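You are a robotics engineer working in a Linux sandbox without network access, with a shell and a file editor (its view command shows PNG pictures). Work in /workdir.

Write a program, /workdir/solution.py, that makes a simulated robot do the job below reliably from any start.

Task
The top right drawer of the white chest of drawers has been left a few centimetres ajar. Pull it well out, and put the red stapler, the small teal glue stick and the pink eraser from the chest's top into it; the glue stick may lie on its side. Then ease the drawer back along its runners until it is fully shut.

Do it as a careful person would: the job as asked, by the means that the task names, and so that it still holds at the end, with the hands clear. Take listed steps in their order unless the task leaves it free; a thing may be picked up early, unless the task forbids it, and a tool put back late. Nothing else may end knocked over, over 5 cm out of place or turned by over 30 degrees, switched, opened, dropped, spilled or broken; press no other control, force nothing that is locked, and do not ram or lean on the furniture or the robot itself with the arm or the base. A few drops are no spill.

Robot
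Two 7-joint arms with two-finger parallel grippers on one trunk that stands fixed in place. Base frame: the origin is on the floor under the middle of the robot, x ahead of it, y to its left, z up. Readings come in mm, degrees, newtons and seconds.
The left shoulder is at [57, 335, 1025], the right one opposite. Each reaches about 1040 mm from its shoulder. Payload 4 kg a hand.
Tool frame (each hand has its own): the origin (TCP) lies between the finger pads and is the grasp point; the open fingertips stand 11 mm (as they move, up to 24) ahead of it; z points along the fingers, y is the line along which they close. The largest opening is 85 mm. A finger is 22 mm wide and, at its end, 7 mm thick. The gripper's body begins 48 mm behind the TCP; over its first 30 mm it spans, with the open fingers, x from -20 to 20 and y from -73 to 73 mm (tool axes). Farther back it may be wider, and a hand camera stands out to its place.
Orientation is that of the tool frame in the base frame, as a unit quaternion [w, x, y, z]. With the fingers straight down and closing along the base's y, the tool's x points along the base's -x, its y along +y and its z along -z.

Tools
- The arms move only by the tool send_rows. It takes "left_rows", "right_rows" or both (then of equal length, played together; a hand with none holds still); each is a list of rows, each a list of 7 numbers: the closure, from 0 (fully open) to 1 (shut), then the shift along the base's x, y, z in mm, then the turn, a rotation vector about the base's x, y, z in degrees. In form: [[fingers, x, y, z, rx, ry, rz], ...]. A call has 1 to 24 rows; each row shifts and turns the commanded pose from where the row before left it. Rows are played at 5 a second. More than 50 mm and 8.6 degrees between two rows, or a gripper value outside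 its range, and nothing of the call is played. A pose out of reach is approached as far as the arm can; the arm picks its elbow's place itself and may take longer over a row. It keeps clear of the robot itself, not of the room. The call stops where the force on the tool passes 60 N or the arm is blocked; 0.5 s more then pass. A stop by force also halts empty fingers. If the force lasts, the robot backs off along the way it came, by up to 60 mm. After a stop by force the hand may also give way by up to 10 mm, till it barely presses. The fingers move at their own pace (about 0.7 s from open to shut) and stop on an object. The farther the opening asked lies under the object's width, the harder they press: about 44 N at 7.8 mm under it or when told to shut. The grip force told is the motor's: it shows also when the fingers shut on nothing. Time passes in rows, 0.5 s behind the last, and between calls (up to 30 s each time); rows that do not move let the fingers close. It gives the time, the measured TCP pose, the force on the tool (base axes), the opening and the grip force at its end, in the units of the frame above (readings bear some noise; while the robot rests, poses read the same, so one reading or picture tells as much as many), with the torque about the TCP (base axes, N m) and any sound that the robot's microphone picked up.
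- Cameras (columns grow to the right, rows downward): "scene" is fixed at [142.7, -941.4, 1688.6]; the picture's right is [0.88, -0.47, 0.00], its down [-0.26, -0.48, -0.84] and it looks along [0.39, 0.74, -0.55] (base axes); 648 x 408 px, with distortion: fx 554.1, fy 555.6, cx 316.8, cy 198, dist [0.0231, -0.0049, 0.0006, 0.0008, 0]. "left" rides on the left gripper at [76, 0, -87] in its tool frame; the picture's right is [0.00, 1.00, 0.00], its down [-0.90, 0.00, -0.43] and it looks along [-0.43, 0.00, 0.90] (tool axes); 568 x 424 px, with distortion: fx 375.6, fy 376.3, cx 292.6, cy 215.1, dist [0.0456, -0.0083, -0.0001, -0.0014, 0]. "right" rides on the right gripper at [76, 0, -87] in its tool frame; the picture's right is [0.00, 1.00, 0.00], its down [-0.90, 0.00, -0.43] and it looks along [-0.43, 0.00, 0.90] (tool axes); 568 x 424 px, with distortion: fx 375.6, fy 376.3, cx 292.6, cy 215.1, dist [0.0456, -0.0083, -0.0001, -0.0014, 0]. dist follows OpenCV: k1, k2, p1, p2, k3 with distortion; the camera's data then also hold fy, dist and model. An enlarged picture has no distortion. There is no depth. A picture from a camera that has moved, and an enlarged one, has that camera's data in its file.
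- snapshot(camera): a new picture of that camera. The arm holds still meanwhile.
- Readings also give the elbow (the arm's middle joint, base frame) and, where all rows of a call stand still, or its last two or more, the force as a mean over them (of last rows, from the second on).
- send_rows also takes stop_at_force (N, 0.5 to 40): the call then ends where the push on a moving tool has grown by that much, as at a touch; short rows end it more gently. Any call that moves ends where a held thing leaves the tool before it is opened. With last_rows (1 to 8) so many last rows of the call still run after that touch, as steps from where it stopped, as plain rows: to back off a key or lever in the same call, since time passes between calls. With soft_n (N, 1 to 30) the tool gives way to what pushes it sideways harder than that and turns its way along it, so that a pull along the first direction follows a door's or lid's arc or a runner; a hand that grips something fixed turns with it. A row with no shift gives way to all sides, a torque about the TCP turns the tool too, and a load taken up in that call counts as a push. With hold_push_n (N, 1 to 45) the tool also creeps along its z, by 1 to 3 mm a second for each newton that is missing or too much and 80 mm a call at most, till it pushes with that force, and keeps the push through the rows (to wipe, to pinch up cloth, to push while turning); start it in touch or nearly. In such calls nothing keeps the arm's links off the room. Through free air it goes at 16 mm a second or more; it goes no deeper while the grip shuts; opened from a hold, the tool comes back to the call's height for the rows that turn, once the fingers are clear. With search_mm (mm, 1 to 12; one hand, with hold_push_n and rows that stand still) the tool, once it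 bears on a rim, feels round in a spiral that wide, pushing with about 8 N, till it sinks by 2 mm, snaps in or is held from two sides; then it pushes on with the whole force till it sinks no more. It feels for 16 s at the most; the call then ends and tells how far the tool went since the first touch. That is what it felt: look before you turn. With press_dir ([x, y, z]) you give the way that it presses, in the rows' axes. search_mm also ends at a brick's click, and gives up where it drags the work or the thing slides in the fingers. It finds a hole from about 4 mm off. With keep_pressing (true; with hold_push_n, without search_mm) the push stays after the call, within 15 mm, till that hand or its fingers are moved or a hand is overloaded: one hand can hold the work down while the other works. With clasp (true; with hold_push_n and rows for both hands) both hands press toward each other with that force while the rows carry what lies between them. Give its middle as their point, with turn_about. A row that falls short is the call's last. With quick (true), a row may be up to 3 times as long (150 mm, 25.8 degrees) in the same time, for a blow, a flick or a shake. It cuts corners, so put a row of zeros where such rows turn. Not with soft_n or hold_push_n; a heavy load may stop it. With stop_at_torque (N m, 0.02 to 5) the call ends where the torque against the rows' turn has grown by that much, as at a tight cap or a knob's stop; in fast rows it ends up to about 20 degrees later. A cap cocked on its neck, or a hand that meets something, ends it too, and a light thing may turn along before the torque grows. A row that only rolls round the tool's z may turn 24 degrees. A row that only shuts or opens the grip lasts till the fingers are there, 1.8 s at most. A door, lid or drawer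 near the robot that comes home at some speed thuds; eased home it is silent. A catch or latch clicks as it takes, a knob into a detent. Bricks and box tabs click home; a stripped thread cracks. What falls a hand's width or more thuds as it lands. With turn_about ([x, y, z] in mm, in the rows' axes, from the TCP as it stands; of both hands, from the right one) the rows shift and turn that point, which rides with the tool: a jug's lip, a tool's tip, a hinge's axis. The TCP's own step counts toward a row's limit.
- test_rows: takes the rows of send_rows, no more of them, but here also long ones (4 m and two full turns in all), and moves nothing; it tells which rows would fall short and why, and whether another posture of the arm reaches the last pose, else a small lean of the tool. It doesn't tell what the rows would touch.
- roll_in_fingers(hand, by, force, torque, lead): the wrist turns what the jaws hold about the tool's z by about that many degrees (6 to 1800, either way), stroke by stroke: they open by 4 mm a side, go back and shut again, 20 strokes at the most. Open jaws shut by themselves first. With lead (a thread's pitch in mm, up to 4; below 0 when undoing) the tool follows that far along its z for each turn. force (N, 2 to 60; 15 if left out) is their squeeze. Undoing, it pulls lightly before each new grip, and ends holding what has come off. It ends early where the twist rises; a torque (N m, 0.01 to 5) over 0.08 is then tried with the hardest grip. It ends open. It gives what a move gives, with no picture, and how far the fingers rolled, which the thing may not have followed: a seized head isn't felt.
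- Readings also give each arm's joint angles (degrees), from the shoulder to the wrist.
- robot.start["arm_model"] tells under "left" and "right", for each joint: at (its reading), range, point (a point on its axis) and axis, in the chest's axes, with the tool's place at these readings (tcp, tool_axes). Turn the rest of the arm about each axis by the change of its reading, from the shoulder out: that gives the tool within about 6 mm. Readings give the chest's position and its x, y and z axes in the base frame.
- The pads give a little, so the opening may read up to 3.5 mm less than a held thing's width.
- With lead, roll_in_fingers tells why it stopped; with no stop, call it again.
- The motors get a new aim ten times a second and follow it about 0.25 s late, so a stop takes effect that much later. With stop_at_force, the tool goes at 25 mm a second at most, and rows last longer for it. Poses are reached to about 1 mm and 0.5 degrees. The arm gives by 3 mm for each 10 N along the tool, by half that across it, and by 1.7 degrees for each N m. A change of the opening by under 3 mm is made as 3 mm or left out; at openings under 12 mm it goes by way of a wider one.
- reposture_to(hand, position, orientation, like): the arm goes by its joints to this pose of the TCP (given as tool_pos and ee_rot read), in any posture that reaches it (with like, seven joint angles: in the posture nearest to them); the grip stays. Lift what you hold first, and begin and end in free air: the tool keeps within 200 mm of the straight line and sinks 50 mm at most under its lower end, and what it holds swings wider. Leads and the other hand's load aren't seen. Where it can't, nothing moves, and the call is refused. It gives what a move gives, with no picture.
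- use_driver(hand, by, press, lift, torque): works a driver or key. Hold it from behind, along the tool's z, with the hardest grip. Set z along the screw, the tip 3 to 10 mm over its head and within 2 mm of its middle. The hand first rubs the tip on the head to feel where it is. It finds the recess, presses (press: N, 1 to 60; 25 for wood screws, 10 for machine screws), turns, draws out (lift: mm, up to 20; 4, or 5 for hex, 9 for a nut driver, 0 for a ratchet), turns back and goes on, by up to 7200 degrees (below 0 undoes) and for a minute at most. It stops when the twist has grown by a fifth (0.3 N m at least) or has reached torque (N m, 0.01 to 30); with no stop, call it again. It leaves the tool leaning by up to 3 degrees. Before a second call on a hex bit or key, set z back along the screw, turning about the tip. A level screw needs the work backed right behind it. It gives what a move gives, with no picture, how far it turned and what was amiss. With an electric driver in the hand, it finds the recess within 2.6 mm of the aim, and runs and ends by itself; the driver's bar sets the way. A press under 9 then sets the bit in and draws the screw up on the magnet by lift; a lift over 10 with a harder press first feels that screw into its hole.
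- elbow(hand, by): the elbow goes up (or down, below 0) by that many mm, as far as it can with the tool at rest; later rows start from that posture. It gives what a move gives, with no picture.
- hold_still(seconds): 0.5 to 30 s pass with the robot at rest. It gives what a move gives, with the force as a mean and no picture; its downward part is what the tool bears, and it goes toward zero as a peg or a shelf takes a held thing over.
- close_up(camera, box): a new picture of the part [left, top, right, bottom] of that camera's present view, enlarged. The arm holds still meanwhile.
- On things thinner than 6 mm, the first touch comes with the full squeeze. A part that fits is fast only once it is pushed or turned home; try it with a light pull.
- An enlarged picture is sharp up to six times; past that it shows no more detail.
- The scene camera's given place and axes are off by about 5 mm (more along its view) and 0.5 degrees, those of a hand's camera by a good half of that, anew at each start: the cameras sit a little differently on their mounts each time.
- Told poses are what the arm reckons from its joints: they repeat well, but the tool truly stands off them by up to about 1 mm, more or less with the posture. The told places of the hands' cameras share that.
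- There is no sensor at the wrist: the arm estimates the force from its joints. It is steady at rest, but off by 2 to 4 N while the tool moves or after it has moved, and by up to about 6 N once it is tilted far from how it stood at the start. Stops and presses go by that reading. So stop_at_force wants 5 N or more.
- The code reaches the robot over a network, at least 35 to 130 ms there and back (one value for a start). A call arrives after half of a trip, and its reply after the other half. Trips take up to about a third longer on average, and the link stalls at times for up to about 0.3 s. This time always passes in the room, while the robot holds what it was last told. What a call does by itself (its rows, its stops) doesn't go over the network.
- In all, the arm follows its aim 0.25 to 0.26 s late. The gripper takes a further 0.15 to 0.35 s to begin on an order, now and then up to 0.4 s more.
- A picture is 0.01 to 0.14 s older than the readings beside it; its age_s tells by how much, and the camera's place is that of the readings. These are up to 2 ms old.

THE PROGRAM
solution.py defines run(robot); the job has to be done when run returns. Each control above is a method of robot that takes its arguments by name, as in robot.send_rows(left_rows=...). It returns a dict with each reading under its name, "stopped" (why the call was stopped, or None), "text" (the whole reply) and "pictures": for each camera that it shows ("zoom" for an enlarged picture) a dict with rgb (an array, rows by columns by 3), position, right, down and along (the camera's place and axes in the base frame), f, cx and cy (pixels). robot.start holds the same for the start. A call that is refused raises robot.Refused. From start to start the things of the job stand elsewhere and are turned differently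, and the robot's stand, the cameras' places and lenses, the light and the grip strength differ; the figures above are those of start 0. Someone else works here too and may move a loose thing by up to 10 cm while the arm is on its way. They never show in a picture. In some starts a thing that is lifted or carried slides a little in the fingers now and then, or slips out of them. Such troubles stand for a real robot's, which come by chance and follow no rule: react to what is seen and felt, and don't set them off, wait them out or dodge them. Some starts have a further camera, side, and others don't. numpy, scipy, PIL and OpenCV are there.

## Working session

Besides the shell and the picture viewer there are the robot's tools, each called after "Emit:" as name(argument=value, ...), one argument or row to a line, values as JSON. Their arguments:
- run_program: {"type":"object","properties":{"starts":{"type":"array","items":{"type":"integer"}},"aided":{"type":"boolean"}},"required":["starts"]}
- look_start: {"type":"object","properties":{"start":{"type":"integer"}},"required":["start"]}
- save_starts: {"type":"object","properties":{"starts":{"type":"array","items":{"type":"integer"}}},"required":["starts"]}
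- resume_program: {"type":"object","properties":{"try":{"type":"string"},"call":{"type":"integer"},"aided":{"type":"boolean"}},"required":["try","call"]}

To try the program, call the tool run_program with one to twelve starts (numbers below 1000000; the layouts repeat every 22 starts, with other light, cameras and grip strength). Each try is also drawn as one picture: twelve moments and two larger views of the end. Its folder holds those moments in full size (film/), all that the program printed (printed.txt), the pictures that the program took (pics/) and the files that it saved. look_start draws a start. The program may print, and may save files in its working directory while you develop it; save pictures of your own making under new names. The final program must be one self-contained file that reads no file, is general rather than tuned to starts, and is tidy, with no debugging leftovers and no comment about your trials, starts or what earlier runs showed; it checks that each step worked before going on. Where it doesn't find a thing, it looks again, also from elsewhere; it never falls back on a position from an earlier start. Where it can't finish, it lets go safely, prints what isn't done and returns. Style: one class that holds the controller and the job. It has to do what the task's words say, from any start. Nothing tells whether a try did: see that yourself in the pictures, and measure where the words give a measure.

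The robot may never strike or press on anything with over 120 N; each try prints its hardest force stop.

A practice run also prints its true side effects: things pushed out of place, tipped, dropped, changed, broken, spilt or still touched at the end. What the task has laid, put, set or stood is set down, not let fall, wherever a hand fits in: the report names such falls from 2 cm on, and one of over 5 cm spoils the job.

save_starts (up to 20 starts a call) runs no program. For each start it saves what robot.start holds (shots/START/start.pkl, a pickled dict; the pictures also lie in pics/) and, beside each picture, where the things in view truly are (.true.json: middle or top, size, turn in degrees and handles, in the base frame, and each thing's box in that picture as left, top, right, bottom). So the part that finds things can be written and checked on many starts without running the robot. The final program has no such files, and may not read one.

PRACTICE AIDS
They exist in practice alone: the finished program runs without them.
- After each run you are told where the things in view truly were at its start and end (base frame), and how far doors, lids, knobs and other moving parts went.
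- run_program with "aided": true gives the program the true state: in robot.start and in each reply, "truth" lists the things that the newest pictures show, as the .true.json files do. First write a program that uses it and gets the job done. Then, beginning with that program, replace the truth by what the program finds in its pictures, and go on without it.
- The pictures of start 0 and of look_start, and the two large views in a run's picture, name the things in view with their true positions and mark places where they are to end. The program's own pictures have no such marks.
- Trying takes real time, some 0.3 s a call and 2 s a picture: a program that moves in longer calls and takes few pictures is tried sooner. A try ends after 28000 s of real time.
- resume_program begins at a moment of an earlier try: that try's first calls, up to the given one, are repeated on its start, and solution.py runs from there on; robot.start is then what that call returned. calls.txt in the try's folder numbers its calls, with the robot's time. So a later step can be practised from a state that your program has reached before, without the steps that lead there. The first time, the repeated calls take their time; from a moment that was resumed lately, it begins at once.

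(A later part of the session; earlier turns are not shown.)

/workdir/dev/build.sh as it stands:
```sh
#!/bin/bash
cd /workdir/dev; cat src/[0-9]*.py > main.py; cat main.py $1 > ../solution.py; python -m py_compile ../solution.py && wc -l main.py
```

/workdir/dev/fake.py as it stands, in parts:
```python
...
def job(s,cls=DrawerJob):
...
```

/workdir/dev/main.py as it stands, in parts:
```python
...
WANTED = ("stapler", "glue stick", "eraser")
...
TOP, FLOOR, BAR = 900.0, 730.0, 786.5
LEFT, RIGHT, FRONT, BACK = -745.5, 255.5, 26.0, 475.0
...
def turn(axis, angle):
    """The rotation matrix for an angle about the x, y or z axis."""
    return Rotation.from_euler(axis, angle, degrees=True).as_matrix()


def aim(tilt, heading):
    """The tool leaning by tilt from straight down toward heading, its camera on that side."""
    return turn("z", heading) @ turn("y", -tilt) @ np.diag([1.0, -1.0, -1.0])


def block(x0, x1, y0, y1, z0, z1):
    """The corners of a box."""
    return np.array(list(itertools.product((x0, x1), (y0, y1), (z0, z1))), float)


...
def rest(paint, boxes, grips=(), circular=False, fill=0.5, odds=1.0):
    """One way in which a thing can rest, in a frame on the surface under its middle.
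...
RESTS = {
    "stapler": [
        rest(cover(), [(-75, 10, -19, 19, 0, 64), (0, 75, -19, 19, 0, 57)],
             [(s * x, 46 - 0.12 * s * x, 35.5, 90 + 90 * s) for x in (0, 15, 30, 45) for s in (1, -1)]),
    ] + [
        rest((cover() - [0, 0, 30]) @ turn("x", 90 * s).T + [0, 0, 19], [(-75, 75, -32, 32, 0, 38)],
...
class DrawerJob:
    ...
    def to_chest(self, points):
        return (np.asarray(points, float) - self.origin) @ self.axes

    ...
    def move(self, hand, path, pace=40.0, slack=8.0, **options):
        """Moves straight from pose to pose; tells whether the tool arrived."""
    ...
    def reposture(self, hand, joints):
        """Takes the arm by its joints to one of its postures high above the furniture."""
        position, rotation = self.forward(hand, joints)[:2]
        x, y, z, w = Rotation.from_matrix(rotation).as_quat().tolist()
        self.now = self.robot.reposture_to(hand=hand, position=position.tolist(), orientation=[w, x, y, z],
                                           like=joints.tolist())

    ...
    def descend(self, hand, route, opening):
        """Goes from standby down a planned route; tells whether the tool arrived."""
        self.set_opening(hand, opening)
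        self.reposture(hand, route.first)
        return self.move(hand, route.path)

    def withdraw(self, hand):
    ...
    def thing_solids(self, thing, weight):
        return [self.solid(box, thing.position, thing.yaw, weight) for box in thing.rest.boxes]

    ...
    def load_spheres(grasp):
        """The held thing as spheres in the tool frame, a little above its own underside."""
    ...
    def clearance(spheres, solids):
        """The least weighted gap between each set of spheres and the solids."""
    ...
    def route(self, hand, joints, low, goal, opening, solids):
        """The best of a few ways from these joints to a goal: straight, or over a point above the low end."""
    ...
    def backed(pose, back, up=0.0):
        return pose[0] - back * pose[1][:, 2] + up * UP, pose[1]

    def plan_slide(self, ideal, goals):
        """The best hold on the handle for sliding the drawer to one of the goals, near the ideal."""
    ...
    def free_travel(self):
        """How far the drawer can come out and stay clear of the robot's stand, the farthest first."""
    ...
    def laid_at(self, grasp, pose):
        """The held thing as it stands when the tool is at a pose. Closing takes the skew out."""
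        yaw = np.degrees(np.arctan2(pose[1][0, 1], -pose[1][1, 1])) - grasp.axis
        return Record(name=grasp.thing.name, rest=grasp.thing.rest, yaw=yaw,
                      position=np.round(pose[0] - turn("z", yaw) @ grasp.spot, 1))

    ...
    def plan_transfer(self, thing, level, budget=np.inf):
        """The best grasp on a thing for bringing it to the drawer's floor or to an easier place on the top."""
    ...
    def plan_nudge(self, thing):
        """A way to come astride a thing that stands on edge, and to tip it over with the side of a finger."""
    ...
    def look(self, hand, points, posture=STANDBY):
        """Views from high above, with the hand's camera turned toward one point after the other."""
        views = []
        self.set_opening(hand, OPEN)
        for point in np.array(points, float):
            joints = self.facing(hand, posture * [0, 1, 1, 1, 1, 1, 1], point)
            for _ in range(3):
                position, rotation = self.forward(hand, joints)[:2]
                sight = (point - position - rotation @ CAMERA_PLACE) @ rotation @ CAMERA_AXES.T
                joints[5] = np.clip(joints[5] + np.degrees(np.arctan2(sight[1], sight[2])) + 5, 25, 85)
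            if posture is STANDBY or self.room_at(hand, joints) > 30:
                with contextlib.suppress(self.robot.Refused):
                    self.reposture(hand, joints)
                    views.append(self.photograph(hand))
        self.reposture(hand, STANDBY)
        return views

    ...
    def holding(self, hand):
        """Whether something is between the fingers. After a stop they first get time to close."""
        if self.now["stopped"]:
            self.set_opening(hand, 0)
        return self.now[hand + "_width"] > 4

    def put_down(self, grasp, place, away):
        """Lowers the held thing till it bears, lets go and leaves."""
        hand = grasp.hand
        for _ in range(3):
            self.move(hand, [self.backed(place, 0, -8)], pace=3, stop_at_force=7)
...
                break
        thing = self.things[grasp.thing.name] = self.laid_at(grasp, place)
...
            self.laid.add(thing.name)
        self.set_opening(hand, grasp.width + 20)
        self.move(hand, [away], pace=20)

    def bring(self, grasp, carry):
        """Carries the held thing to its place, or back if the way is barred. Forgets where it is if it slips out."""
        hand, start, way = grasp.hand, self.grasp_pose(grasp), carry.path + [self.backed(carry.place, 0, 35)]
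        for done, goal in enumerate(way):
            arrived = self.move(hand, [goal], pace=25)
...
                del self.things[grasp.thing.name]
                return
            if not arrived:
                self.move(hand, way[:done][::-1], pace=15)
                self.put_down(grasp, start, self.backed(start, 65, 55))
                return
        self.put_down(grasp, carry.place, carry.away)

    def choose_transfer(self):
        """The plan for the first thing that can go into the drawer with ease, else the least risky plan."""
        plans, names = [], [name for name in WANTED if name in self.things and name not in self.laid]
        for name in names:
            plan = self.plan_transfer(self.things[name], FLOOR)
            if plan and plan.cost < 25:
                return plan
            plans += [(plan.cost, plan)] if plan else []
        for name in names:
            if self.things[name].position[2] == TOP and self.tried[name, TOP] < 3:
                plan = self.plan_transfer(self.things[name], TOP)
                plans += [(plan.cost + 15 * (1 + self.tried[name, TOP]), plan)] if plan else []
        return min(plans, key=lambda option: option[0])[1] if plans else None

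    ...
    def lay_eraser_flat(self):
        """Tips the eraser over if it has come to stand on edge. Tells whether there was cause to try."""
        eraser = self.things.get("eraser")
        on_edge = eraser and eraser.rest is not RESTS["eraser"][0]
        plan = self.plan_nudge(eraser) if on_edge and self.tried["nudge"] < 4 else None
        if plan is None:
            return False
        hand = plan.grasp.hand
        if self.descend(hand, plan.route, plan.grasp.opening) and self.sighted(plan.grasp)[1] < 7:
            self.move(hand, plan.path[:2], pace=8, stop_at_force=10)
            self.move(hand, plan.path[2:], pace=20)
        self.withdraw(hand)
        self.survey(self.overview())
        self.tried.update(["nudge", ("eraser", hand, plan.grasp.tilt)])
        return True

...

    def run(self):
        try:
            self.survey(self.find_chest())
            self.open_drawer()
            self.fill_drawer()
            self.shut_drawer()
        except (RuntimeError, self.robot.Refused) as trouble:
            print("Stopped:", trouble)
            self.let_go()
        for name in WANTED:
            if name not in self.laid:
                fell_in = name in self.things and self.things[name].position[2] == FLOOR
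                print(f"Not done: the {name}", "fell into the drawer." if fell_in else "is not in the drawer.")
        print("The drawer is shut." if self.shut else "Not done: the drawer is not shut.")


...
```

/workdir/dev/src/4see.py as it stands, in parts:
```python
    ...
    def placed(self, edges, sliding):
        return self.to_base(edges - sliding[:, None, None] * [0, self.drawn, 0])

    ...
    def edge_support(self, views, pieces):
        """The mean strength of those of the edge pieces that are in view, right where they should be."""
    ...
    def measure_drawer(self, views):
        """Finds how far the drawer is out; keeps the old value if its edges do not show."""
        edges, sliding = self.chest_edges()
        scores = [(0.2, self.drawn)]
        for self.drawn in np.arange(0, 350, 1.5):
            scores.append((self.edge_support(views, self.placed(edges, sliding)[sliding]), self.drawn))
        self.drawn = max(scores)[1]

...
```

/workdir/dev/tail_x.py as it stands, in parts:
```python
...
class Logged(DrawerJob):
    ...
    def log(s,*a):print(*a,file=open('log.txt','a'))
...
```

```bash
cd /workdir/runs && grep -B1 -h "touch 3[0-9]" 020_start51/log.txt 020_start56/log.txt | cut -c1-260; grep -l "touch [1-9][0-9]" */log.txt; grep -n "" 020_start51/calls.txt | awk -F'[ \t]+' '1' | sed -n '140,175p' | cut -c1-200
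```

```text
    312.1 left [  41. -106.  837.] F [ 1.  2. -0.] w 24.4 {'stop_at_force': 7} stopped in row 4 (left hand): the force on the tool changed by as much as was asked; the commanded pose now li []
    touch 33.3 False
    314.2 left [  41. -106.  837.] F [1. 2. 0.] w 24.4 {'stop_at_force': 7} stopped in row 3 (left hand): the force on the tool changed by as much as was asked; the commanded pose now li []
    touch 33.3 False
    316.2 left [  40. -107.  838.] F [1. 1. 0.] w 24.4 {'stop_at_force': 7} stopped in row 3 (left hand): the force on the tool changed by as much as was asked; the commanded pose now li []
    touch 33.5 False
--
    175.5 left [-119. -153.  838.] F [ 0. -0.  1.] w 24.4 {'stop_at_force': 7} stopped in row 4 (left hand): the force on the tool changed by as much as was asked; the commanded pose now li []
    touch 34.4 False
    177.6 left [-120. -153.  839.] F [ 1. -1.  2.] w 24.4 {'stop_at_force': 7} stopped in row 4 (left hand): the force on the tool changed by as much as was asked; the commanded pose now li []
    touch 34.6 False
    179.7 left [-119. -153.  839.] F [ 1. -1.  1.] w 24.4 {'stop_at_force': 7} stopped in row 4 (left hand): the force on the tool changed by as much as was asked; the commanded pose now li []
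    touch 34.6 False
011_start21/log.txt
020_start51/log.txt
020_start56/log.txt
140:140 275.1 s snapshot
141:141 277.6 s reposture_to
142:142 278.4 s send_rows
143:143 281.7 s reposture_to
144:144 281.8 s snapshot
145:145 283.9 s reposture_to
146:146 284.0 s snapshot
147:147 287.2 s reposture_to
148:148 291.1 s send_rows
149:149 293.9 s reposture_to
150:150 295.7 s send_rows
151:151 295.8 s snapshot
152:152 301.4 s send_rows
153:153 301.5 s snapshot
154:154 303.1 s send_rows
155:155 304.9 s send_rows
156:156 308.7 s send_rows
157:157 310.8 s send_rows
158:158 312.1 s send_rows
159:159 312.9 s send_rows
160:160 314.2 s send_rows
161:161 315.0 s send_rows
162:162 316.2 s send_rows
163:163 317.0 s send_rows
164:164 318.2 s send_rows
165:165 319.6 s send_rows
166:166 322.3 s send_rows
167:167 324.6 s reposture_to
168:168 326.0 s send_rows
169:169 328.1 s reposture_to
170:170 328.2 s snapshot
171:171 330.7 s reposture_to
172:172 330.8 s snapshot
173:173 332.9 s reposture_to
174:174 333.0 s snapshot
175:175 335.5 s reposture_to
```

```bash
cd /workdir/dev && cat > ../solution.py <<'E'
import numpy as np
def run(robot):
    print(robot.start['left_tool_pos'],robot.start['left_width'])
    for c in ('left','scene'):
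        r=robot.snapshot(camera=c)
        print([(t['name'],t['centre'],t['tilt']) for t in r.get('truth',[]) if 'glue stick' in t['name']])
E
```

```text
(no output)
```

Emit:
resume_program(
  try="020_start51",
  call=163,
  aided=true,
)

```text
start 51: the program ran to its end; ended at 317 s after 2 calls; force stops 0; side effects: glue stick is still touched; picture: runs/021_start51/film.png
truly, at the start (base frame, mm): top right craft chest drawer middle [701.0, 285.0, 768.0], slid to 60.0 (shut 0.0, open 343.0); glue stick middle [616.0, 471.0, 948.0], turned -4.0 degrees; top right craft chest drawer inside top [742.0, 327.0, 730.0], turned -45.0 degrees; stapler middle [821.0, 373.0, 916.0], turned -148.0 degrees; eraser middle [700.0, 499.0, 906.0], turned -93.0 degrees; hole punch lever middle [368.0, 748.0, 958.0], turned to -0.0 degrees (shut 0.0, open 16.0); hole punch middle [375.0, 756.0, 919.0], turned -40.0 degrees
truly, at the end (base frame, mm): top right craft chest drawer middle [529.0, 114.0, 768.0], slid to 302.6 (shut 0.0, open 343.0); glue stick middle [566.0, 92.0, 779.0], turned -15.0 degrees; top right craft chest drawer inside top [571.0, 155.0, 730.0], turned -45.0 degrees; stapler middle [542.0, 183.0, 746.0], turned 165.0 degrees; stapler arm middle [541.0, 183.0, 771.0], turned to -0.0 degrees (shut 0.0, open 9.0); second right craft chest drawer middle [743.0, 328.0, 581.0], slid to 0.0 (shut 0.0, open 343.0); glue bottle middle [756.0, 446.0, 987.0], turned -37.0 degrees; tall glass middle [924.0, 333.0, 975.0], turned -45.0 degrees
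truly, parts that move: top right craft chest drawer slides from 0 (shut) to 343 (open) mm: 60 at the start, 60 to 302.6 on the way, 302.6 at the end; hole punch lever turns from 0 (shut) to 16 (open) degrees: -0 at the start, -0 to -0 on the way, -0 at the end; stapler arm turns from 0 (shut) to 9 (open) degrees: -0 at the start, -0 to -0 on the way, -0 at the end; second right craft chest drawer slides from 0 (shut) to 343 (open) mm: 0 at the start, 0 to 0 on the way, 0 at the end; top left craft chest drawer slides from 0 (shut) to 343 (open) mm: 0 at the start, 0 to 0 on the way, 0 at the end
[563.5, 93.2, 837.3] 24.4
[('glue stick', [566.0, 92.0, 779.0], 0)]
[('glue stick', [566.0, 92.0, 779.0], 0)]
```

```bash
ls /workdir/runs/021_start51/pics; cd /workdir/runs/021_start51/pics; python - <<'E'
from PIL import Image
import glob
f=sorted(glob.glob('*.png'))[-2:]
im=[Image.open(x).convert('RGB') for x in f]
W=sum(i.width for i in im);H=max(i.height for i in im)
o=Image.new('RGB',(W,H));x=0
for i in im:o.paste(i,(x,0));x+=i.width
o.save('/workdir/dev/m1.png')
E
```

```text
198_left.json
198_left.png
199_scene.json
199_scene.png
```

View /workdir/dev/m1.png

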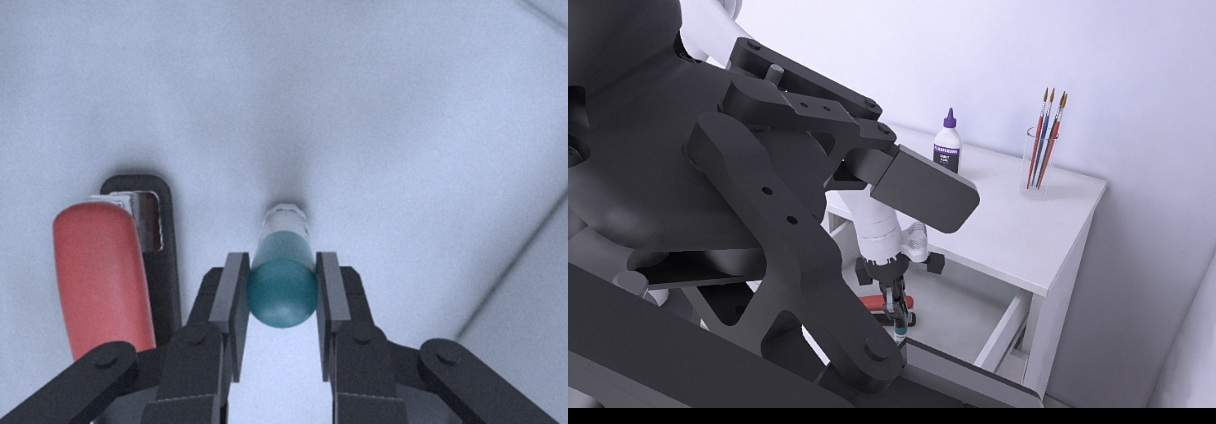

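```bash
cd /workdir/dev && cat fake.py t1.py; python - <<'E'
import re,glob,numpy as np
for f in sorted(glob.glob('/workdir/runs/0[12]*/log.txt')):
    prev=None;picked=None
    for l in open(f):
        if l.startswith('pick'):picked=l.split()[1][:4]
        if l.startswith('survey'):
            cur={m[0][:6]:np.array(m[1].split(),float) for m in re.findall(r'([a-z][a-z ]{5})\d?\[([^\]]*)\]',l)}
            if prev:
                for k in cur:
                    if k in prev and np.linalg.norm(cur[k]-prev[k])>12 and k[:4]!=picked:print(f[14:-8],k,prev[k],cur[k],'picked',picked)
            prev=cur;picked=None
E
```

```text
import sys,time,numpy as np,cv2,pickle,glob
sys.path.insert(0,'/workdir/dev')
from common import load,frame
src=''.join(open(f).read() for f in sorted(glob.glob('/workdir/dev/src/[0-9]*.py')))
open('/workdir/dev/main.py','w').write(src)
from main import *
np.set_printoptions(precision=1,suppress=True,linewidth=170)
def setq(J,h,q,w=85.):
    p,R=J.forward(h,q)[:2];x,y,z,ww=Rotation.from_matrix(R).as_quat()
    J.now=dict(J.now);J.now.update({h+'_joint angles':q,h+'_tool_pos':p,h+'_ee_rot':[ww,x,y,z],h+'_width':w})
HP={3:(-420,229,5),7:(-330,229,5),11:(-450,229,5),16:(-400,229,5),19:(-400,229,5)}
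def job(s,cls=DrawerJob):
    st,th=load(s);J=cls(Record(start=st));o,C=frame(th)
    J.origin,J.axes,J.yaw=o,C,np.degrees(np.arctan2(C[1,0],C[0,0]));J.drawn=60.
    for h in HANDS:setq(J,h,STANDBY)
    def put(n,p,yaw):J.things[n]=Record(name=n,rest=RESTS[n][0],position=np.array([p[0],p[1],900.]),yaw=yaw)
    for n in WANTED+('hole punch',):
        if n in th:put(n,th[n]['centre'],th[n]['yaw'])
        else:put(n,J.to_base((*HP[s][:2],0)),J.yaw+5)
    put('glue bottle',J.to_base((-74,279,0)),0);put('brushes',J.to_base((125,317,0)),0)
    return J
import os
from fake import *
for s in map(int,sys.argv[1:]):
    J=job(s);t=time.time()
    g=J.free_travel();h=J.plan_slide(305,g)
    if not h: print(s,'NO SLIDE',g);continue
    J.drawn=h.hold.goal;c=J.plan_slide(0,[0])
    f=lambda h:h and '%.1f %s'%(h.cost,(h.hold.hand,h.hold.goal,h.hold.u,h.hold.pitch,h.hold.spin,h.hold.lean,len(h.route.path),int(h.route.first[2])))
    print(s,'open',f(h),'shut',f(c),'%.1fs'%(time.time()-t))
    if os.environ.get('ONLY'):continue
    todo=list(WANTED);late=set()
    while todo:
        n=todo.pop(0)
        t=time.time()
        for lev in(FLOOR,TOP):
            p=J.plan_transfer(J.things[n],lev)
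            if not p:print('   ',n,lev,'NONE');continue
            g=p.grasp;q=p.route.last;q,m=J.check_take(g,q);c=J.plan_carry(g,q,lev)
            th=J.laid_at(g,c.place)
            print('   ',n,lev,'cost %.1f carry %.1f'%(p.cost,c.cost),g.hand,'x',g.spot[0],'tilt',g.tilt,'axis',g.axis,'skew',g.skew,'open',g.opening,'m %.0f'%m,'h %.0f'%(c.path[0][0][2]-900-g.spot[2]),len(c.path),'->',J.to_chest(th.position)[:2],round(th.yaw-J.yaw),'%.1fs'%(time.time()-t))
            if p.cost<25:break
        if not(p and p.cost<25) and n not in late and todo:late.add(n);todo.append(n);continue
        if p and lev==FLOOR:J.things[n]=th
        else: del J.things[n]
020_start56 eraser [-394.  123.  900.] [-402.  109.  900.] picked None
```

```bash
cd /workdir/dev && cat > t4.py <<'E'
from fake import *
def free(J,n,t):
    u,v,_=J.to_chest(t.position)
    pts=np.concatenate([t.position+block(*b)@turn('z',t.yaw).T for b in t.rest.boxes]+[[t.position+[0,0,5]]])
    c=J.to_chest(pts)
    if c[:,0].min()<LEFT+5 or c[:,0].max()>RIGHT-5 or c[:,1].min()<FRONT+5 or c[:,1].max()>BACK-5:return False
    sol=sum([J.thing_solids(o,1.) for m,o in J.things.items() if m!=n],[])
    g=Record(thing=t,spot=np.zeros(3),tilt=0,axis=0);sp=J.load_spheres(g);sp[:,:3]=sp[:,:3]@aim(0,t.yaw).T+t.position
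    return J.clearance(sp,sol)>15
for s in map(int,sys.argv[1:]):
    J=job(s);rng=np.random.default_rng(s);J.drawn=J.plan_slide(305,J.free_travel()).hold.goal;base=dict(J.things)
    for k,n in enumerate(WANTED):
        for rep in range(3):
            J.things={m:t for m,t in base.items() if m not in WANTED[:k]};o=base[n]
            while True:
                a=rng.uniform(0,360);t=Record(name=n,rest=o.rest,yaw=o.yaw+rng.uniform(-25,25),position=o.position+turn('z',a)[:,0]*rng.uniform(50,100))
                if free(J,n,t):break
            J.things[n]=t;t0=time.time();p=J.plan_transfer(t,FLOOR);q=None
            if not p or p.cost>=25:q=J.plan_transfer(t,TOP)
            print(s,n,J.to_chest(t.position)[:2],round((t.yaw-J.yaw)%180),'floor',p and round(p.cost),'top',q and round(q.cost),'BAD' if not p and not q else '','%.0fs'%(time.time()-t0),flush=True)
E
export OMP_NUM_THREADS=1 OPENBLAS_NUM_THREADS=1; (python t4.py 0 1 2 3 4 5 6 7 8 9 10 > o1.txt 2>&1 &) ; sleep 3; timeout 570 python t4.py 11 12 13 14 15 16 17 18 19 20 21 > o2.txt 2>&1; cat o1.txt o2.txt | wc -l; grep -h -v "top None  " o1.txt o2.txt
```

```text
198
0 eraser [-122.6  223.7] 76 floor 44 top 47  4s
2 stapler [ 34.6 180. ] 16 floor 31 top 33  9s
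7 stapler [ 11.2 324.7] 83 floor None top 43  1s
8 eraser [-183.6  257.7] 130 floor 38 top 39  8s
8 eraser [-197.6  263.6] 101 floor None top None BAD 1s
10 stapler [152.6 136.1] 136 floor None top 57  1s
10 stapler [144.  171.9] 122 floor 29 top 51  2s
13 glue stick [-10.2 242.2] 85 floor 44 top 40  2s
16 stapler [128.5 172.8] 27 floor None top None BAD 0s
17 glue stick [-193.9  455.6] 171 floor 28 top 27  19s
18 eraser [  2.3 342.2] 77 floor 28 top 28  23s
19 stapler [-117.6  340.6] 50 floor 34 top 35  14s
```

```bash
cd /workdir/dev && python - <<'E'
p='src/6job.py';s=open(p).read()
def rep(a,b):
    global s
    assert s.count(a)==1,a
    s=s.replace(a,b)
rep("[self.backed(carry.place, 0, 35)]","[self.backed(carry.place, 0, 45)]")
rep('''    def choose_transfer(self):
        """The plan for the first thing that can go into the drawer with ease, else the least risky plan."""
        plans, names = [], [name for name in WANTED if name in self.things and name not in self.laid]
''','''    def tipped(self, name):
        return name in self.things and self.things[name].rest is not RESTS[name][0]

    def in_drawer(self, name):
        return name in self.things and self.things[name].position[2] == FLOOR

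    def choose_transfer(self):
        """The plan for the first thing that can go into the drawer with ease, else the least risky plan."""
        plans, names = [], [name for name in WANTED if name in self.things and name not in self.laid]
        if "stapler" in names and self.tipped("stapler") and self.in_drawer("stapler"):
            names.remove("stapler")  # A grip would press it shut and could not right it.
''')
rep("if self.things[name].position[2] == TOP and self.tried[name, TOP] < 3:","if not self.in_drawer(name) and self.tried[name, TOP] < 3:")
rep('''        eraser = self.things.get("eraser")
        on_edge = eraser and eraser.rest is not RESTS["eraser"][0]
        plan = self.plan_nudge(eraser) if on_edge and self.tried["nudge"] < 4 else None
''','''        plan = self.plan_nudge(self.things["eraser"]) if self.tipped("eraser") and self.tried["nudge"] < 4 else None
''')
rep('''    def run(self):
        try:''','''    def report(self):
        for name in WANTED:
            if not self.in_drawer(name):
                print(f"Not done: the {name} is not seen in the drawer.")
            elif self.tipped(name) and name != "glue stick":
                print(f"Not done: the {name} lies on its side in the drawer.")
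            elif name not in self.laid:
                print(f"Not done: the {name} fell into the drawer and could not be taken up again.")
            else:
                print(f"The {name} is in the drawer.")
        print("The drawer is shut." if self.shut else "Not done: the drawer is not shut.")

    def run(self):
        try:''')
rep('''        for name in WANTED:
            if name not in self.laid:
                fell_in = name in self.things and self.things[name].position[2] == FLOOR
                print(f"Not done: the {name}", "fell into the drawer." if fell_in else "is not in the drawer.")
        print("The drawer is shut." if self.shut else "Not done: the drawer is not shut.")
''','''        self.report()
''')
rep('''        thing = self.things[grasp.thing.name] = self.laid_at(grasp, place)
        if self.holding(hand) and thing.position[2] == FLOOR:
            self.laid.add(thing.name)
''','''        self.things[name] = self.laid_at(grasp, place)
        if not self.holding(hand):
            del self.things[name]
        elif self.in_drawer(name):
            self.laid.add(name)
''')
rep('''        hand = grasp.hand
        for _ in range(3):
            self.move(hand, [self.backed(place, 0, -8)]''','''        hand, name = grasp.hand, grasp.thing.name
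        for _ in range(3):
            self.move(hand, [self.backed(place, 0, -8)]''')
open(p,'w').write(s)
p='src/2arm.py';s=open(p).read()
rep('''        self.reposture(hand, route.first)
        return self.move(hand, route.path)
''','''        with contextlib.suppress(self.robot.Refused):
            self.reposture(hand, route.first)
            return self.move(hand, route.path)
        return False
''')
open(p,'w').write(s)
E
./build.sh tail_log.py; sed -n '/def put_down/,/def let_go/p' src/6job.py; awk 'length>120' main.py; python -m pyflakes main.py 2>&1 | head; ls ../runs/018*/pics/000_side.png 2>/dev/null | wc -l
```

```text
1187 main.py
    def put_down(self, grasp, place, away):
        """Lowers the held thing till it bears, lets go and leaves."""
        hand, name = grasp.hand, grasp.thing.name
        for _ in range(3):
            self.move(hand, [self.backed(place, 0, -8)], pace=3, stop_at_force=7)
            if self.pose(hand)[0][2] < place[0][2] + 4 or not self.holding(hand):
                break
        self.things[name] = self.laid_at(grasp, place)
        if not self.holding(hand):
            del self.things[name]
        elif self.in_drawer(name):
            self.laid.add(name)
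        self.set_opening(hand, grasp.width + 20)
        self.move(hand, [away], pace=20)

    def bring(self, grasp, carry):
        """Carries the held thing to its place, or back if the way is barred. Forgets where it is if it slips out."""
        hand, start, way = grasp.hand, self.grasp_pose(grasp), carry.path + [self.backed(carry.place, 0, 45)]
        for done, goal in enumerate(way):
            arrived = self.move(hand, [goal], pace=25)
            if not self.holding(hand):
                del self.things[grasp.thing.name]
                return
            if not arrived:
                self.move(hand, way[:done][::-1], pace=15)
                self.put_down(grasp, start, self.backed(start, 65, 55))
                return
        self.put_down(grasp, carry.place, carry.away)

    def tipped(self, name):
        return name in self.things and self.things[name].rest is not RESTS[name][0]

    def in_drawer(self, name):
        return name in self.things and self.things[name].position[2] == FLOOR

    def choose_transfer(self):
        """The plan for the first thing that can go into the drawer with ease, else the least risky plan."""
        plans, names = [], [name for name in WANTED if name in self.things and name not in self.laid]
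        if "stapler" in names and self.tipped("stapler") and self.in_drawer("stapler"):
            names.remove("stapler")  # A grip would press it shut and could not right it.
        for name in names:
            plan = self.plan_transfer(self.things[name], FLOOR)
            if plan and plan.cost < 25:
                return plan
            plans += [(plan.cost, plan)] if plan else []
        for name in names:
            if not self.in_drawer(name) and self.tried[name, TOP] < 3:
                plan = self.plan_transfer(self.things[name], TOP)
                plans += [(plan.cost + 15 * (1 + self.tried[name, TOP]), plan)] if plan else []
        return min(plans, key=lambda option: option[0])[1] if plans else None

    def move_a_thing(self):
        """Brings one more thing into the drawer, or nearer to it. Tells whether there was one to try."""
        plan = self.choose_transfer()
        if plan is None:
            return False
        grasp, before = plan.grasp, plan.grasp.thing
        carry = self.pick_up(plan)
        if carry:
            self.bring(grasp, carry)
        self.withdraw(grasp.hand)
        self.survey(self.overview())
        after = self.things.get(before.name)
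        self.tried[before.name, plan.level] += 1
        if after and np.linalg.norm(after.position - before.position) < 10:
            self.tried[before.name, grasp.hand, grasp.tilt] += 1
        return True

    def lay_eraser_flat(self):
        """Tips the eraser over if it has come to stand on edge. Tells whether there was cause to try."""
        plan = self.plan_nudge(self.things["eraser"]) if self.tipped("eraser") and self.tried["nudge"] < 4 else None
        if plan is None:
            return False
        hand = plan.grasp.hand
        if self.descend(hand, plan.route, plan.grasp.opening) and self.sighted(plan.grasp)[1] < 7:
            self.move(hand, plan.path[:2], pace=8, stop_at_force=10)
            self.move(hand, plan.path[2:], pace=20)
        self.withdraw(hand)
        self.survey(self.overview())
        self.tried.update(["nudge", ("eraser", hand, plan.grasp.tilt)])
        return True

    def fill_drawer(self):
        """Lays the things into the drawer. One that has fallen in is taken up again and set down."""
        for _ in range(20):
            if not (self.lay_eraser_flat() or self.move_a_thing()):
                return

    def let_go(self):
python3.13: No module named pyflakes
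8
```

```bash
cd /workdir/dev && python - <<'E'
p='src/4see.py';s=open(p).read()
a='''        for self.drawn in np.arange(0, 350, 1.5):
            scores.append((self.edge_support(views, self.placed(edges, sliding)[sliding]), self.drawn))
'''
b='''        for drawn in np.arange(0, 350, 1.5):
            self.drawn = drawn
            scores.append((self.edge_support(views, self.placed(edges, sliding)[sliding]), drawn))
'''
assert a in s;open(p,'w').write(s.replace(a,b))
E
./build.sh; python - <<'E'
import ast,re,collections
s=open('/workdir/solution.py').read();t=ast.parse(s)
names=[n.name for n in ast.walk(t) if isinstance(n,ast.FunctionDef)]+[x.id for n in t.body if isinstance(n,ast.Assign) for x in ast.walk(n.targets[0]) if isinstance(x,ast.Name)]
print('unused',[n for n in names if len(re.findall(r'\b'+n+r'\b',s))<2])
for f in ast.walk(t):
    if isinstance(f,ast.FunctionDef):
        st={n.id for n in ast.walk(f) if isinstance(n,ast.Name) and isinstance(n.ctx,ast.Store)}|{a.arg for a in f.args.args}
        ld={n.id for n in ast.walk(f) if isinstance(n,ast.Name) and isinstance(n.ctx,ast.Load)}
        if st-ld-{'_'}:print(f.name,st-ld-{'_'})
print(re.findall(r'truth|open\(|pickle|start \d',s))
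E
tail -25 ../solution.py; md5sum ../solution.py
```

```text
1188 main.py
unused ['__init__']
grasp_pose {'self'}
laid_at {'self'}
[]
        for name in WANTED:
            if not self.in_drawer(name):
                print(f"Not done: the {name} is not seen in the drawer.")
            elif self.tipped(name) and name != "glue stick":
                print(f"Not done: the {name} lies on its side in the drawer.")
            elif name not in self.laid:
                print(f"Not done: the {name} fell into the drawer and could not be taken up again.")
            else:
                print(f"The {name} is in the drawer.")
        print("The drawer is shut." if self.shut else "Not done: the drawer is not shut.")

    def run(self):
        try:
            self.survey(self.find_chest())
            self.open_drawer()
            self.fill_drawer()
            self.shut_drawer()
        except (RuntimeError, self.robot.Refused) as trouble:
            print("Stopped:", trouble)
            self.let_go()
        self.report()


def run(robot):
    DrawerJob(robot).run()
e5fa199918d0e431c7a724f84f47f1cf  ../solution.py
```

Emit:
run_program(
  starts=[1100,1211,1322,1433,1544,1655,1766,1877,1988,2099,2210],
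)

```text
start 1100: the program ran to its end; ended at 322 s after 159 calls; force stops 0; side effects: none; picture: runs/022_start1100/film.png
truly, at the start (base frame, mm): top right craft chest drawer middle [772.0, 73.0, 768.0], slid to 60.0 (shut 0.0, open 343.0); glue stick middle [722.0, 214.0, 948.0], turned 158.0 degrees; stapler middle [884.0, 92.0, 916.0], turned 146.0 degrees; eraser middle [678.0, 169.0, 906.0], turned -155.0 degrees; hole punch lever middle [669.0, 307.0, 958.0], turned to -0.0 degrees (shut 0.0, open 16.0); hole punch middle [675.0, 315.0, 919.0], turned -40.0 degrees
truly, at the end (base frame, mm): top right craft chest drawer middle [814.0, 116.0, 768.0], slid to 0.0 (shut 0.0, open 343.0); glue stick middle [799.0, 212.0, 779.0], turned 158.0 degrees; top right craft chest drawer inside top [856.0, 157.0, 730.0], turned -45.0 degrees; stapler middle [886.0, 126.0, 746.0], turned 150.0 degrees; eraser middle [731.0, 146.0, 736.0], turned 180.0 degrees
truly, parts that move: top right craft chest drawer slides from 0 (shut) to 343 (open) mm: 60 at the start, 0 to 304 on the way, 0 at the end; hole punch lever turns from 0 (shut) to 16 (open) degrees: -0 at the start, -0 to -0 on the way, -0 at the end; stapler arm turns from 0 (shut) to 9 (open) degrees: -0 at the start, -0 to -0 on the way, -0 at the end; second right craft chest drawer slides from 0 (shut) to 343 (open) mm: 0 at the start, 0 to 0 on the way, 0 at the end; top left craft chest drawer slides from 0 (shut) to 343 (open) mm: 0 at the start, 0 to 0 on the way, 0 at the end
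The stapler is in the drawer.
The glue stick is in the drawer.
The eraser is in the drawer.
The drawer is shut.

start 1211: the program ran to its end; ended at 356 s after 167 calls; force stops 0; side effects: none; picture: runs/022_start1211/film.png
truly, at the start (base frame, mm): top right craft chest drawer middle [547.0, -244.0, 768.0], slid to 60.0 (shut 0.0, open 343.0); glue stick middle [761.0, -83.0, 948.0], turned -58.0 degrees; stapler middle [629.0, -413.0, 916.0], turned 98.0 degrees; eraser middle [479.0, -376.0, 906.0], turned -84.0 degrees; stapler arm middle [629.0, -412.0, 941.0], turned to -0.0 degrees (shut 0.0, open 9.0); hole punch lever middle [640.0, -25.0, 958.0], turned to -0.0 degrees (shut 0.0, open 16.0); hole punch middle [650.0, -24.0, 919.0], turned -85.0 degrees; art brush middle [745.0, -389.0, 1026.0], turned -72.0 degrees; glue bottle middle [700.0, -170.0, 987.0], turned -82.0 degrees; art brush middle [755.0, -383.0, 1026.0], turned -40.0 degrees; art brush middle [753.0, -355.0, 1024.0], turned 5.0 degrees; art brush middle [760.0, -366.0, 1026.0], turned 8.0 degrees
truly, at the end (base frame, mm): top right craft chest drawer middle [607.0, -244.0, 768.0], slid to 0.0 (shut 0.0, open 343.0); glue stick middle [622.0, -326.0, 779.0], turned -87.0 degrees; stapler middle [629.0, -179.0, 746.0], turned -60.0 degrees; eraser middle [557.0, -286.0, 736.0], turned -105.0 degrees; art brush middle [745.0, -389.0, 1026.0], turned -72.0 degrees; art brush middle [755.0, -383.0, 1026.0], turned -40.0 degrees; art brush middle [753.0, -355.0, 1024.0], turned 5.0 degrees
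truly, parts that move: top right craft chest drawer slides from 0 (shut) to 343 (open) mm: 60 at the start, -0 to 245.1 on the way, 0 at the end; stapler arm turns from 0 (shut) to 9 (open) degrees: -0 at the start, -0 to -0 on the way, -0 at the end; hole punch lever turns from 0 (shut) to 16 (open) degrees: -0 at the start, -0 to -0 on the way, -0 at the end; second right craft chest drawer slides from 0 (shut) to 343 (open) mm: 0 at the start, 0 to 0 on the way, 0 at the end; top left craft chest drawer slides from 0 (shut) to 343 (open) mm: 0 at the start, 0 to 0 on the way, 0 at the end
The stapler is in the drawer.
The glue stick is in the drawer.
The eraser is in the drawer.
The drawer is shut.

start 1322: the program ran to its end; ended at 337 s after 166 calls; force stops 0; side effects: none; picture: runs/022_start1322/film.png
truly, at the start (base frame, mm): top right craft chest drawer middle [772.0, 73.0, 768.0], slid to 60.0 (shut 0.0, open 343.0); glue stick middle [818.0, 161.0, 948.0], turned -50.0 degrees; stapler middle [899.0, 58.0, 916.0], turned -37.0 degrees; eraser middle [668.0, 144.0, 906.0], turned 22.0 degrees; hole punch lever middle [611.0, 469.0, 958.0], turned to -0.0 degrees (shut 0.0, open 16.0); hole punch middle [618.0, 477.0, 919.0], turned -40.0 degrees; glue bottle middle [827.0, 234.0, 987.0], turned -37.0 degrees
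truly, at the end (base frame, mm): top right craft chest drawer middle [814.0, 116.0, 768.0], slid to 0.0 (shut 0.0, open 343.0); glue stick middle [831.0, 247.0, 779.0], turned -80.0 degrees; stapler middle [925.0, 92.0, 746.0], turned -30.0 degrees; eraser middle [765.0, 180.0, 736.0], turned 30.0 degrees; hole punch lever middle [611.0, 469.0, 958.0], turned to -0.0 degrees (shut 0.0, open 16.0)
truly, parts that move: top right craft chest drawer slides from 0 (shut) to 343 (open) mm: 60 at the start, 0 to 304.9 on the way, 0 at the end; hole punch lever turns from 0 (shut) to 16 (open) degrees: -0 at the start, -0 to -0 on the way, -0 at the end; stapler arm turns from 0 (shut) to 9 (open) degrees: -0 at the start, -0 to -0 on the way, -0 at the end; second right craft chest drawer slides from 0 (shut) to 343 (open) mm: 0 at the start, 0 to 0 on the way, 0 at the end; top left craft chest drawer slides from 0 (shut) to 343 (open) mm: 0 at the start, 0 to 0 on the way, 0 at the end
The stapler is in the drawer.
The glue stick is in the drawer.
The eraser is in the drawer.
The drawer is shut.

start 1433: the program ran to its end; ended at 367 s after 186 calls; force stops 0; side effects: none; picture: runs/022_start1433/film.png
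truly, at the start (base frame, mm): top right craft chest drawer middle [842.0, 144.0, 768.0], slid to 60.0 (shut 0.0, open 343.0); glue stick middle [735.0, 456.0, 948.0], turned -174.0 degrees; stapler middle [923.0, 24.0, 916.0], turned 146.0 degrees; eraser middle [803.0, 356.0, 906.0], turned 67.0 degrees
truly, at the end (base frame, mm): top right craft chest drawer middle [885.0, 186.0, 768.0], slid to -0.0 (shut 0.0, open 343.0); hole punch lever middle [541.0, 575.0, 958.0], turned to -0.0 degrees (shut 0.0, open 16.0)
truly, parts that move: top right craft chest drawer slides from 0 (shut) to 343 (open) mm: 60 at the start, -0 to 304.5 on the way, -0 at the end; hole punch lever turns from 0 (shut) to 16 (open) degrees: -0 at the start, -0 to -0 on the way, -0 at the end; stapler arm turns from 0 (shut) to 9 (open) degrees: -0 at the start, -0 to -0 on the way, -0 at the end; second right craft chest drawer slides from 0 (shut) to 343 (open) mm: 0 at the start, 0 to 0 on the way, 0 at the end; top left craft chest drawer slides from 0 (shut) to 343 (open) mm: 0 at the start, 0 to 0 on the way, 0 at the end; second left craft chest drawer slides from 0 (shut) to 343 (open) mm: 0 at the start, 0 to 0 on the way, 0 at the end
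The stapler is in the drawer.
The glue stick is in the drawer.
The eraser is in the drawer.
The drawer is shut.

start 1544: the program ran to its end; ended at 348 s after 182 calls; force stops 0; side effects: none; picture: runs/022_start1544/film.png
truly, at the start (base frame, mm): top right craft chest drawer middle [807.0, 109.0, 768.0], slid to 60.0 (shut 0.0, open 343.0); glue stick middle [438.0, 463.0, 948.0], turned -22.0 degrees; stapler middle [766.0, 166.0, 916.0], turned 143.0 degrees; eraser middle [664.0, 340.0, 906.0], turned 120.0 degrees; hole punch lever middle [478.0, 568.0, 958.0], turned to -0.0 degrees (shut 0.0, open 16.0); hole punch middle [485.0, 576.0, 919.0], turned -40.0 degrees
truly, at the end (base frame, mm): top right craft chest drawer middle [849.0, 151.0, 768.0], slid to 0.0 (shut 0.0, open 343.0); glue stick middle [740.0, 209.0, 779.0], turned -52.0 degrees; stapler middle [835.0, 245.0, 746.0], turned 150.0 degrees; eraser middle [913.0, 101.0, 736.0], turned 135.0 degrees; hole punch lever middle [478.0, 568.0, 958.0], turned to -0.0 degrees (shut 0.0, open 16.0)
truly, parts that move: top right craft chest drawer slides from 0 (shut) to 343 (open) mm: 60 at the start, 0 to 301.4 on the way, 0 at the end; hole punch lever turns from 0 (shut) to 16 (open) degrees: -0 at the start, -0 to -0 on the way, -0 at the end; stapler arm turns from 0 (shut) to 9 (open) degrees: -0 at the start, -0 to -0 on the way, -0 at the end; second right craft chest drawer slides from 0 (shut) to 343 (open) mm: 0 at the start, 0 to 0 on the way, 0 at the end; top left craft chest drawer slides from 0 (shut) to 343 (open) mm: 0 at the start, 0 to 0 on the way, 0 at the end; second left craft chest drawer slides from 0 (shut) to 343 (open) mm: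 0 at the start, 0 to 0 on the way, 0 at the end
The stapler is in the drawer.
The glue stick is in the drawer.
The eraser is in the drawer.
The drawer is shut.

start 1655: the program ran to its end; ended at 329 s after 161 calls; force stops 0; side effects: none; picture: runs/022_start1655/film.png
truly, at the start (base frame, mm): top right craft chest drawer middle [736.0, 109.0, 768.0], slid to 60.0 (shut 0.0, open 343.0); glue stick middle [452.0, 352.0, 948.0], turned -120.0 degrees; stapler middle [827.0, -65.0, 916.0], turned 152.0 degrees; eraser middle [707.0, 311.0, 906.0], turned -85.0 degrees; hole punch lever middle [562.0, 414.0, 958.0], turned to -0.0 degrees (shut 0.0, open 16.0); hole punch middle [568.0, 422.0, 919.0], turned -40.0 degrees; glue bottle middle [792.0, 269.0, 987.0], turned -37.0 degrees
truly, at the end (base frame, mm): top right craft chest drawer middle [779.0, 151.0, 768.0], slid to 0.0 (shut 0.0, open 343.0); glue stick middle [737.0, 276.0, 779.0], turned -135.0 degrees; top right craft chest drawer inside top [820.0, 193.0, 730.0], turned -45.0 degrees; stapler middle [890.0, 125.0, 746.0], turned 150.0 degrees; eraser middle [724.0, 151.0, 736.0], turned -150.0 degrees; hole punch lever middle [562.0, 414.0, 958.0], turned to -0.0 degrees (shut 0.0, open 16.0)
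truly, parts that move: top right craft chest drawer slides from 0 (shut) to 343 (open) mm: 60 at the start, -0 to 305 on the way, 0 at the end; hole punch lever turns from 0 (shut) to 16 (open) degrees: -0 at the start, -0 to -0 on the way, -0 at the end; stapler arm turns from 0 (shut) to 9 (open) degrees: -0 at the start, -0 to -0 on the way, -0 at the end; second right craft chest drawer slides from 0 (shut) to 343 (open) mm: 0 at the start, 0 to 0 on the way, 0 at the end; top left craft chest drawer slides from 0 (shut) to 343 (open) mm: 0 at the start, 0 to 0 on the way, 0 at the end; second left craft chest drawer slides from 0 (shut) to 343 (open) mm: 0 at the start, 0 to 0 on the way, 0 at the end
The stapler is in the drawer.
The glue stick is in the drawer.
The eraser is in the drawer.
The drawer is shut.

start 1766: the program ran to its end; ended at 314 s after 158 calls; force stops 0; side effects: none; picture: runs/022_start1766/film.png
truly, at the start (base frame, mm): top right craft chest drawer middle [807.0, 38.0, 768.0], slid to 60.0 (shut 0.0, open 343.0); glue stick middle [780.0, 115.0, 948.0], turned 119.0 degrees; top right craft chest drawer inside top [849.0, 79.0, 730.0], turned -45.0 degrees; stapler middle [703.0, 33.0, 916.0], turned 145.0 degrees; eraser middle [545.0, 218.0, 906.0], turned 142.0 degrees; hole punch lever middle [529.0, 447.0, 958.0], turned to -0.0 degrees (shut 0.0, open 16.0); stapler arm middle [702.0, 33.0, 941.0], turned to -0.0 degrees (shut 0.0, open 9.0); hole punch middle [535.0, 455.0, 919.0], turned -40.0 degrees; top left craft chest drawer middle [504.0, 425.0, 768.0], slid to 0.0 (shut 0.0, open 343.0)
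truly, at the end (base frame, mm): top right craft chest drawer middle [849.0, 80.0, 768.0], slid to 0.0 (shut 0.0, open 343.0); glue stick middle [767.0, 110.0, 779.0], turned 74.0 degrees; stapler middle [863.0, 148.0, 746.0], turned 150.0 degrees; eraser middle [851.0, 24.0, 736.0], turned 105.0 degrees; hole punch lever middle [529.0, 447.0, 958.0], turned to -0.0 degrees (shut 0.0, open 16.0)
truly, parts that move: top right craft chest drawer slides from 0 (shut) to 343 (open) mm: 60 at the start, 0 to 303.1 on the way, 0 at the end; hole punch lever turns from 0 (shut) to 16 (open) degrees: -0 at the start, -0 to -0 on the way, -0 at the end; stapler arm turns from 0 (shut) to 9 (open) degrees: -0 at the start, -0 to -0 on the way, -0 at the end; top left craft chest drawer slides from 0 (shut) to 343 (open) mm: 0 at the start, 0 to 0 on the way, 0 at the end; second right craft chest drawer slides from 0 (shut) to 343 (open) mm: 0 at the start, 0 to 0 on the way, 0 at the end; second left craft chest drawer slides from 0 (shut) to 343 (open) mm: 0 at the start, 0 to 0 on the way, 0 at the end
The stapler is in the drawer.
The glue stick is in the drawer.
The eraser is in the drawer.
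The drawer is shut.

start 1877: the program ran to its end; ended at 372 s after 188 calls; force stops 0; side effects: none; picture: runs/022_start1877/film.png
truly, at the start (base frame, mm): top right craft chest drawer middle [701.0, 285.0, 768.0], slid to 60.0 (shut 0.0, open 343.0); glue stick middle [617.0, 471.0, 948.0], turned -4.0 degrees; stapler middle [821.0, 373.0, 916.0], turned -148.0 degrees; eraser middle [700.0, 499.0, 906.0], turned -93.0 degrees; hole punch lever middle [369.0, 748.0, 958.0], turned to -0.0 degrees (shut 0.0, open 16.0); hole punch middle [375.0, 756.0, 919.0], turned -40.0 degrees; top left craft chest drawer middle [398.0, 673.0, 768.0], slid to 0.0 (shut 0.0, open 343.0); glue bottle middle [757.0, 445.0, 987.0], turned -37.0 degrees
truly, at the end (base frame, mm): top right craft chest drawer middle [743.0, 328.0, 768.0], slid to 0.0 (shut 0.0, open 343.0)
truly, parts that move: top right craft chest drawer slides from 0 (shut) to 343 (open) mm: 60 at the start, 0 to 302.3 on the way, 0 at the end; hole punch lever turns from 0 (shut) to 16 (open) degrees: -0 at the start, -0 to -0 on the way, -0 at the end; top left craft chest drawer slides from 0 (shut) to 343 (open) mm: 0 at the start, 0 to 0 on the way, 0 at the end; stapler arm turns from 0 (shut) to 9 (open) degrees: -0 at the start, -0 to -0 on the way, -0 at the end; second right craft chest drawer slides from 0 (shut) to 343 (open) mm: 0 at the start, 0 to 0 on the way, 0 at the end
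The stapler is in the drawer.
The glue stick is in the drawer.
The eraser is in the drawer.
The drawer is shut.

start 1988: the program ran to its end; ended at 495 s after 245 calls; force stops 0; side effects: none; picture: runs/022_start1988/film.png
truly, at the start (base frame, mm): top right craft chest drawer middle [772.0, 73.0, 768.0], slid to 60.0 (shut 0.0, open 343.0); glue stick middle [906.0, 82.0, 948.0], turned 125.0 degrees; stapler middle [914.0, -57.0, 916.0], turned 100.0 degrees; eraser middle [732.0, 241.0, 906.0], turned 78.0 degrees; hole punch lever middle [632.0, 344.0, 958.0], turned to -0.0 degrees (shut 0.0, open 16.0); hole punch middle [638.0, 352.0, 919.0], turned -40.0 degrees; glue bottle middle [827.0, 234.0, 987.0], turned -37.0 degrees; top left craft chest drawer middle [469.0, 461.0, 768.0], slid to 0.0 (shut 0.0, open 343.0)
truly, at the end (base frame, mm): top right craft chest drawer middle [814.0, 116.0, 768.0], slid to -0.0 (shut 0.0, open 343.0)
truly, parts that move: top right craft chest drawer slides from 0 (shut) to 343 (open) mm: 60 at the start, -0 to 303.4 on the way, -0 at the end; hole punch lever turns from 0 (shut) to 16 (open) degrees: -0 at the start, -0 to -0 on the way, -0 at the end; top left craft chest drawer slides from 0 (shut) to 343 (open) mm: 0 at the start, 0 to 0 on the way, 0 at the end; stapler arm turns from 0 (shut) to 9 (open) degrees: -0 at the start, -0 to -0 on the way, -0 at the end; second right craft chest drawer slides from 0 (shut) to 343 (open) mm: 0 at the start, 0 to 0 on the way, 0 at the end; third right craft chest drawer slides from 0 (shut) to 343 (open) mm: 0 at the start, 0 to 0 on the way, 0 at the end
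The stapler is in the drawer.
The glue stick is in the drawer.
The eraser is in the drawer.
The drawer is shut.

start 2099: the program ran to its end; ended at 314 s after 159 calls; force stops 0; side effects: none; picture: runs/022_start2099/film.png
truly, at the start (base frame, mm): top right craft chest drawer middle [807.0, 109.0, 768.0], slid to 60.0 (shut 0.0, open 343.0); glue stick middle [452.0, 410.0, 948.0], turned -170.0 degrees; stapler middle [718.0, 154.0, 916.0], turned 119.0 degrees; eraser middle [691.0, 353.0, 906.0], turned -101.0 degrees; hole punch lever middle [547.0, 499.0, 958.0], turned to -0.0 degrees (shut 0.0, open 16.0); stapler arm middle [718.0, 156.0, 941.0], turned to -0.0 degrees (shut 0.0, open 9.0); hole punch middle [553.0, 507.0, 919.0], turned -40.0 degrees
truly, at the end (base frame, mm): top right craft chest drawer middle [849.0, 151.0, 768.0], slid to 0.0 (shut 0.0, open 343.0); glue stick middle [739.0, 210.0, 779.0], turned -170.0 degrees; stapler middle [834.0, 247.0, 746.0], turned 135.0 degrees; eraser middle [914.0, 100.0, 736.0], turned -121.0 degrees; hole punch lever middle [547.0, 499.0, 958.0], turned to -0.0 degrees (shut 0.0, open 16.0)
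truly, parts that move: top right craft chest drawer slides from 0 (shut) to 343 (open) mm: 60 at the start, -0 to 302.7 on the way, 0 at the end; hole punch lever turns from 0 (shut) to 16 (open) degrees: -0 at the start, -0 to -0 on the way, -0 at the end; stapler arm turns from 0 (shut) to 9 (open) degrees: -0 at the start, -0 to -0 on the way, -0 at the end; second right craft chest drawer slides from 0 (shut) to 343 (open) mm: 0 at the start, 0 to 0 on the way, 0 at the end; top left craft chest drawer slides from 0 (shut) to 343 (open) mm: 0 at the start, 0 to 0 on the way, 0 at the end; second left craft chest drawer slides from 0 (shut) to 343 (open) mm: 0 at the start, 0 to 0 on the way, 0 at the end
The stapler is in the drawer.
The glue stick is in the drawer.
The eraser is in the drawer.
The drawer is shut.

start 2210: the program ran to its end; ended at 331 s after 160 calls; force stops 0; side effects: none; picture: runs/022_start2210/film.png
truly, at the start (base frame, mm): top right craft chest drawer middle [807.0, 109.0, 768.0], slid to 60.0 (shut 0.0, open 343.0); glue stick middle [711.0, 182.0, 948.0], turned -52.0 degrees; top right craft chest drawer inside top [848.0, 150.0, 730.0], turned -45.0 degrees; stapler middle [888.0, -38.0, 916.0], turned -90.0 degrees; eraser middle [759.0, 71.0, 906.0], turned 57.0 degrees
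truly, at the end (base frame, mm): top right craft chest drawer middle [849.0, 151.0, 768.0], slid to 0.0 (shut 0.0, open 343.0); glue stick middle [808.0, 272.0, 779.0], turned -52.0 degrees; stapler middle [973.0, 146.0, 746.0], turned -17.0 degrees; eraser middle [796.0, 149.0, 736.0], turned 30.0 degrees; hole punch lever middle [635.0, 412.0, 958.0], turned to -0.0 degrees (shut 0.0, open 16.0)
truly, parts that move: top right craft chest drawer slides from 0 (shut) to 343 (open) mm: 60 at the start, -0 to 302.4 on the way, 0 at the end; hole punch lever turns from 0 (shut) to 16 (open) degrees: -0 at the start, -0 to -0 on the way, -0 at the end; stapler arm turns from 0 (shut) to 9 (open) degrees: -0 at the start, -0 to -0 on the way, -0 at the end; second right craft chest drawer slides from 0 (shut) to 343 (open) mm: 0 at the start, 0 to 0 on the way, 0 at the end; top left craft chest drawer slides from 0 (shut) to 343 (open) mm: 0 at the start, 0 to 0 on the way, 0 at the end
The stapler is in the drawer.
The glue stick is in the drawer.
The eraser is in the drawer.
The drawer is shut.
```

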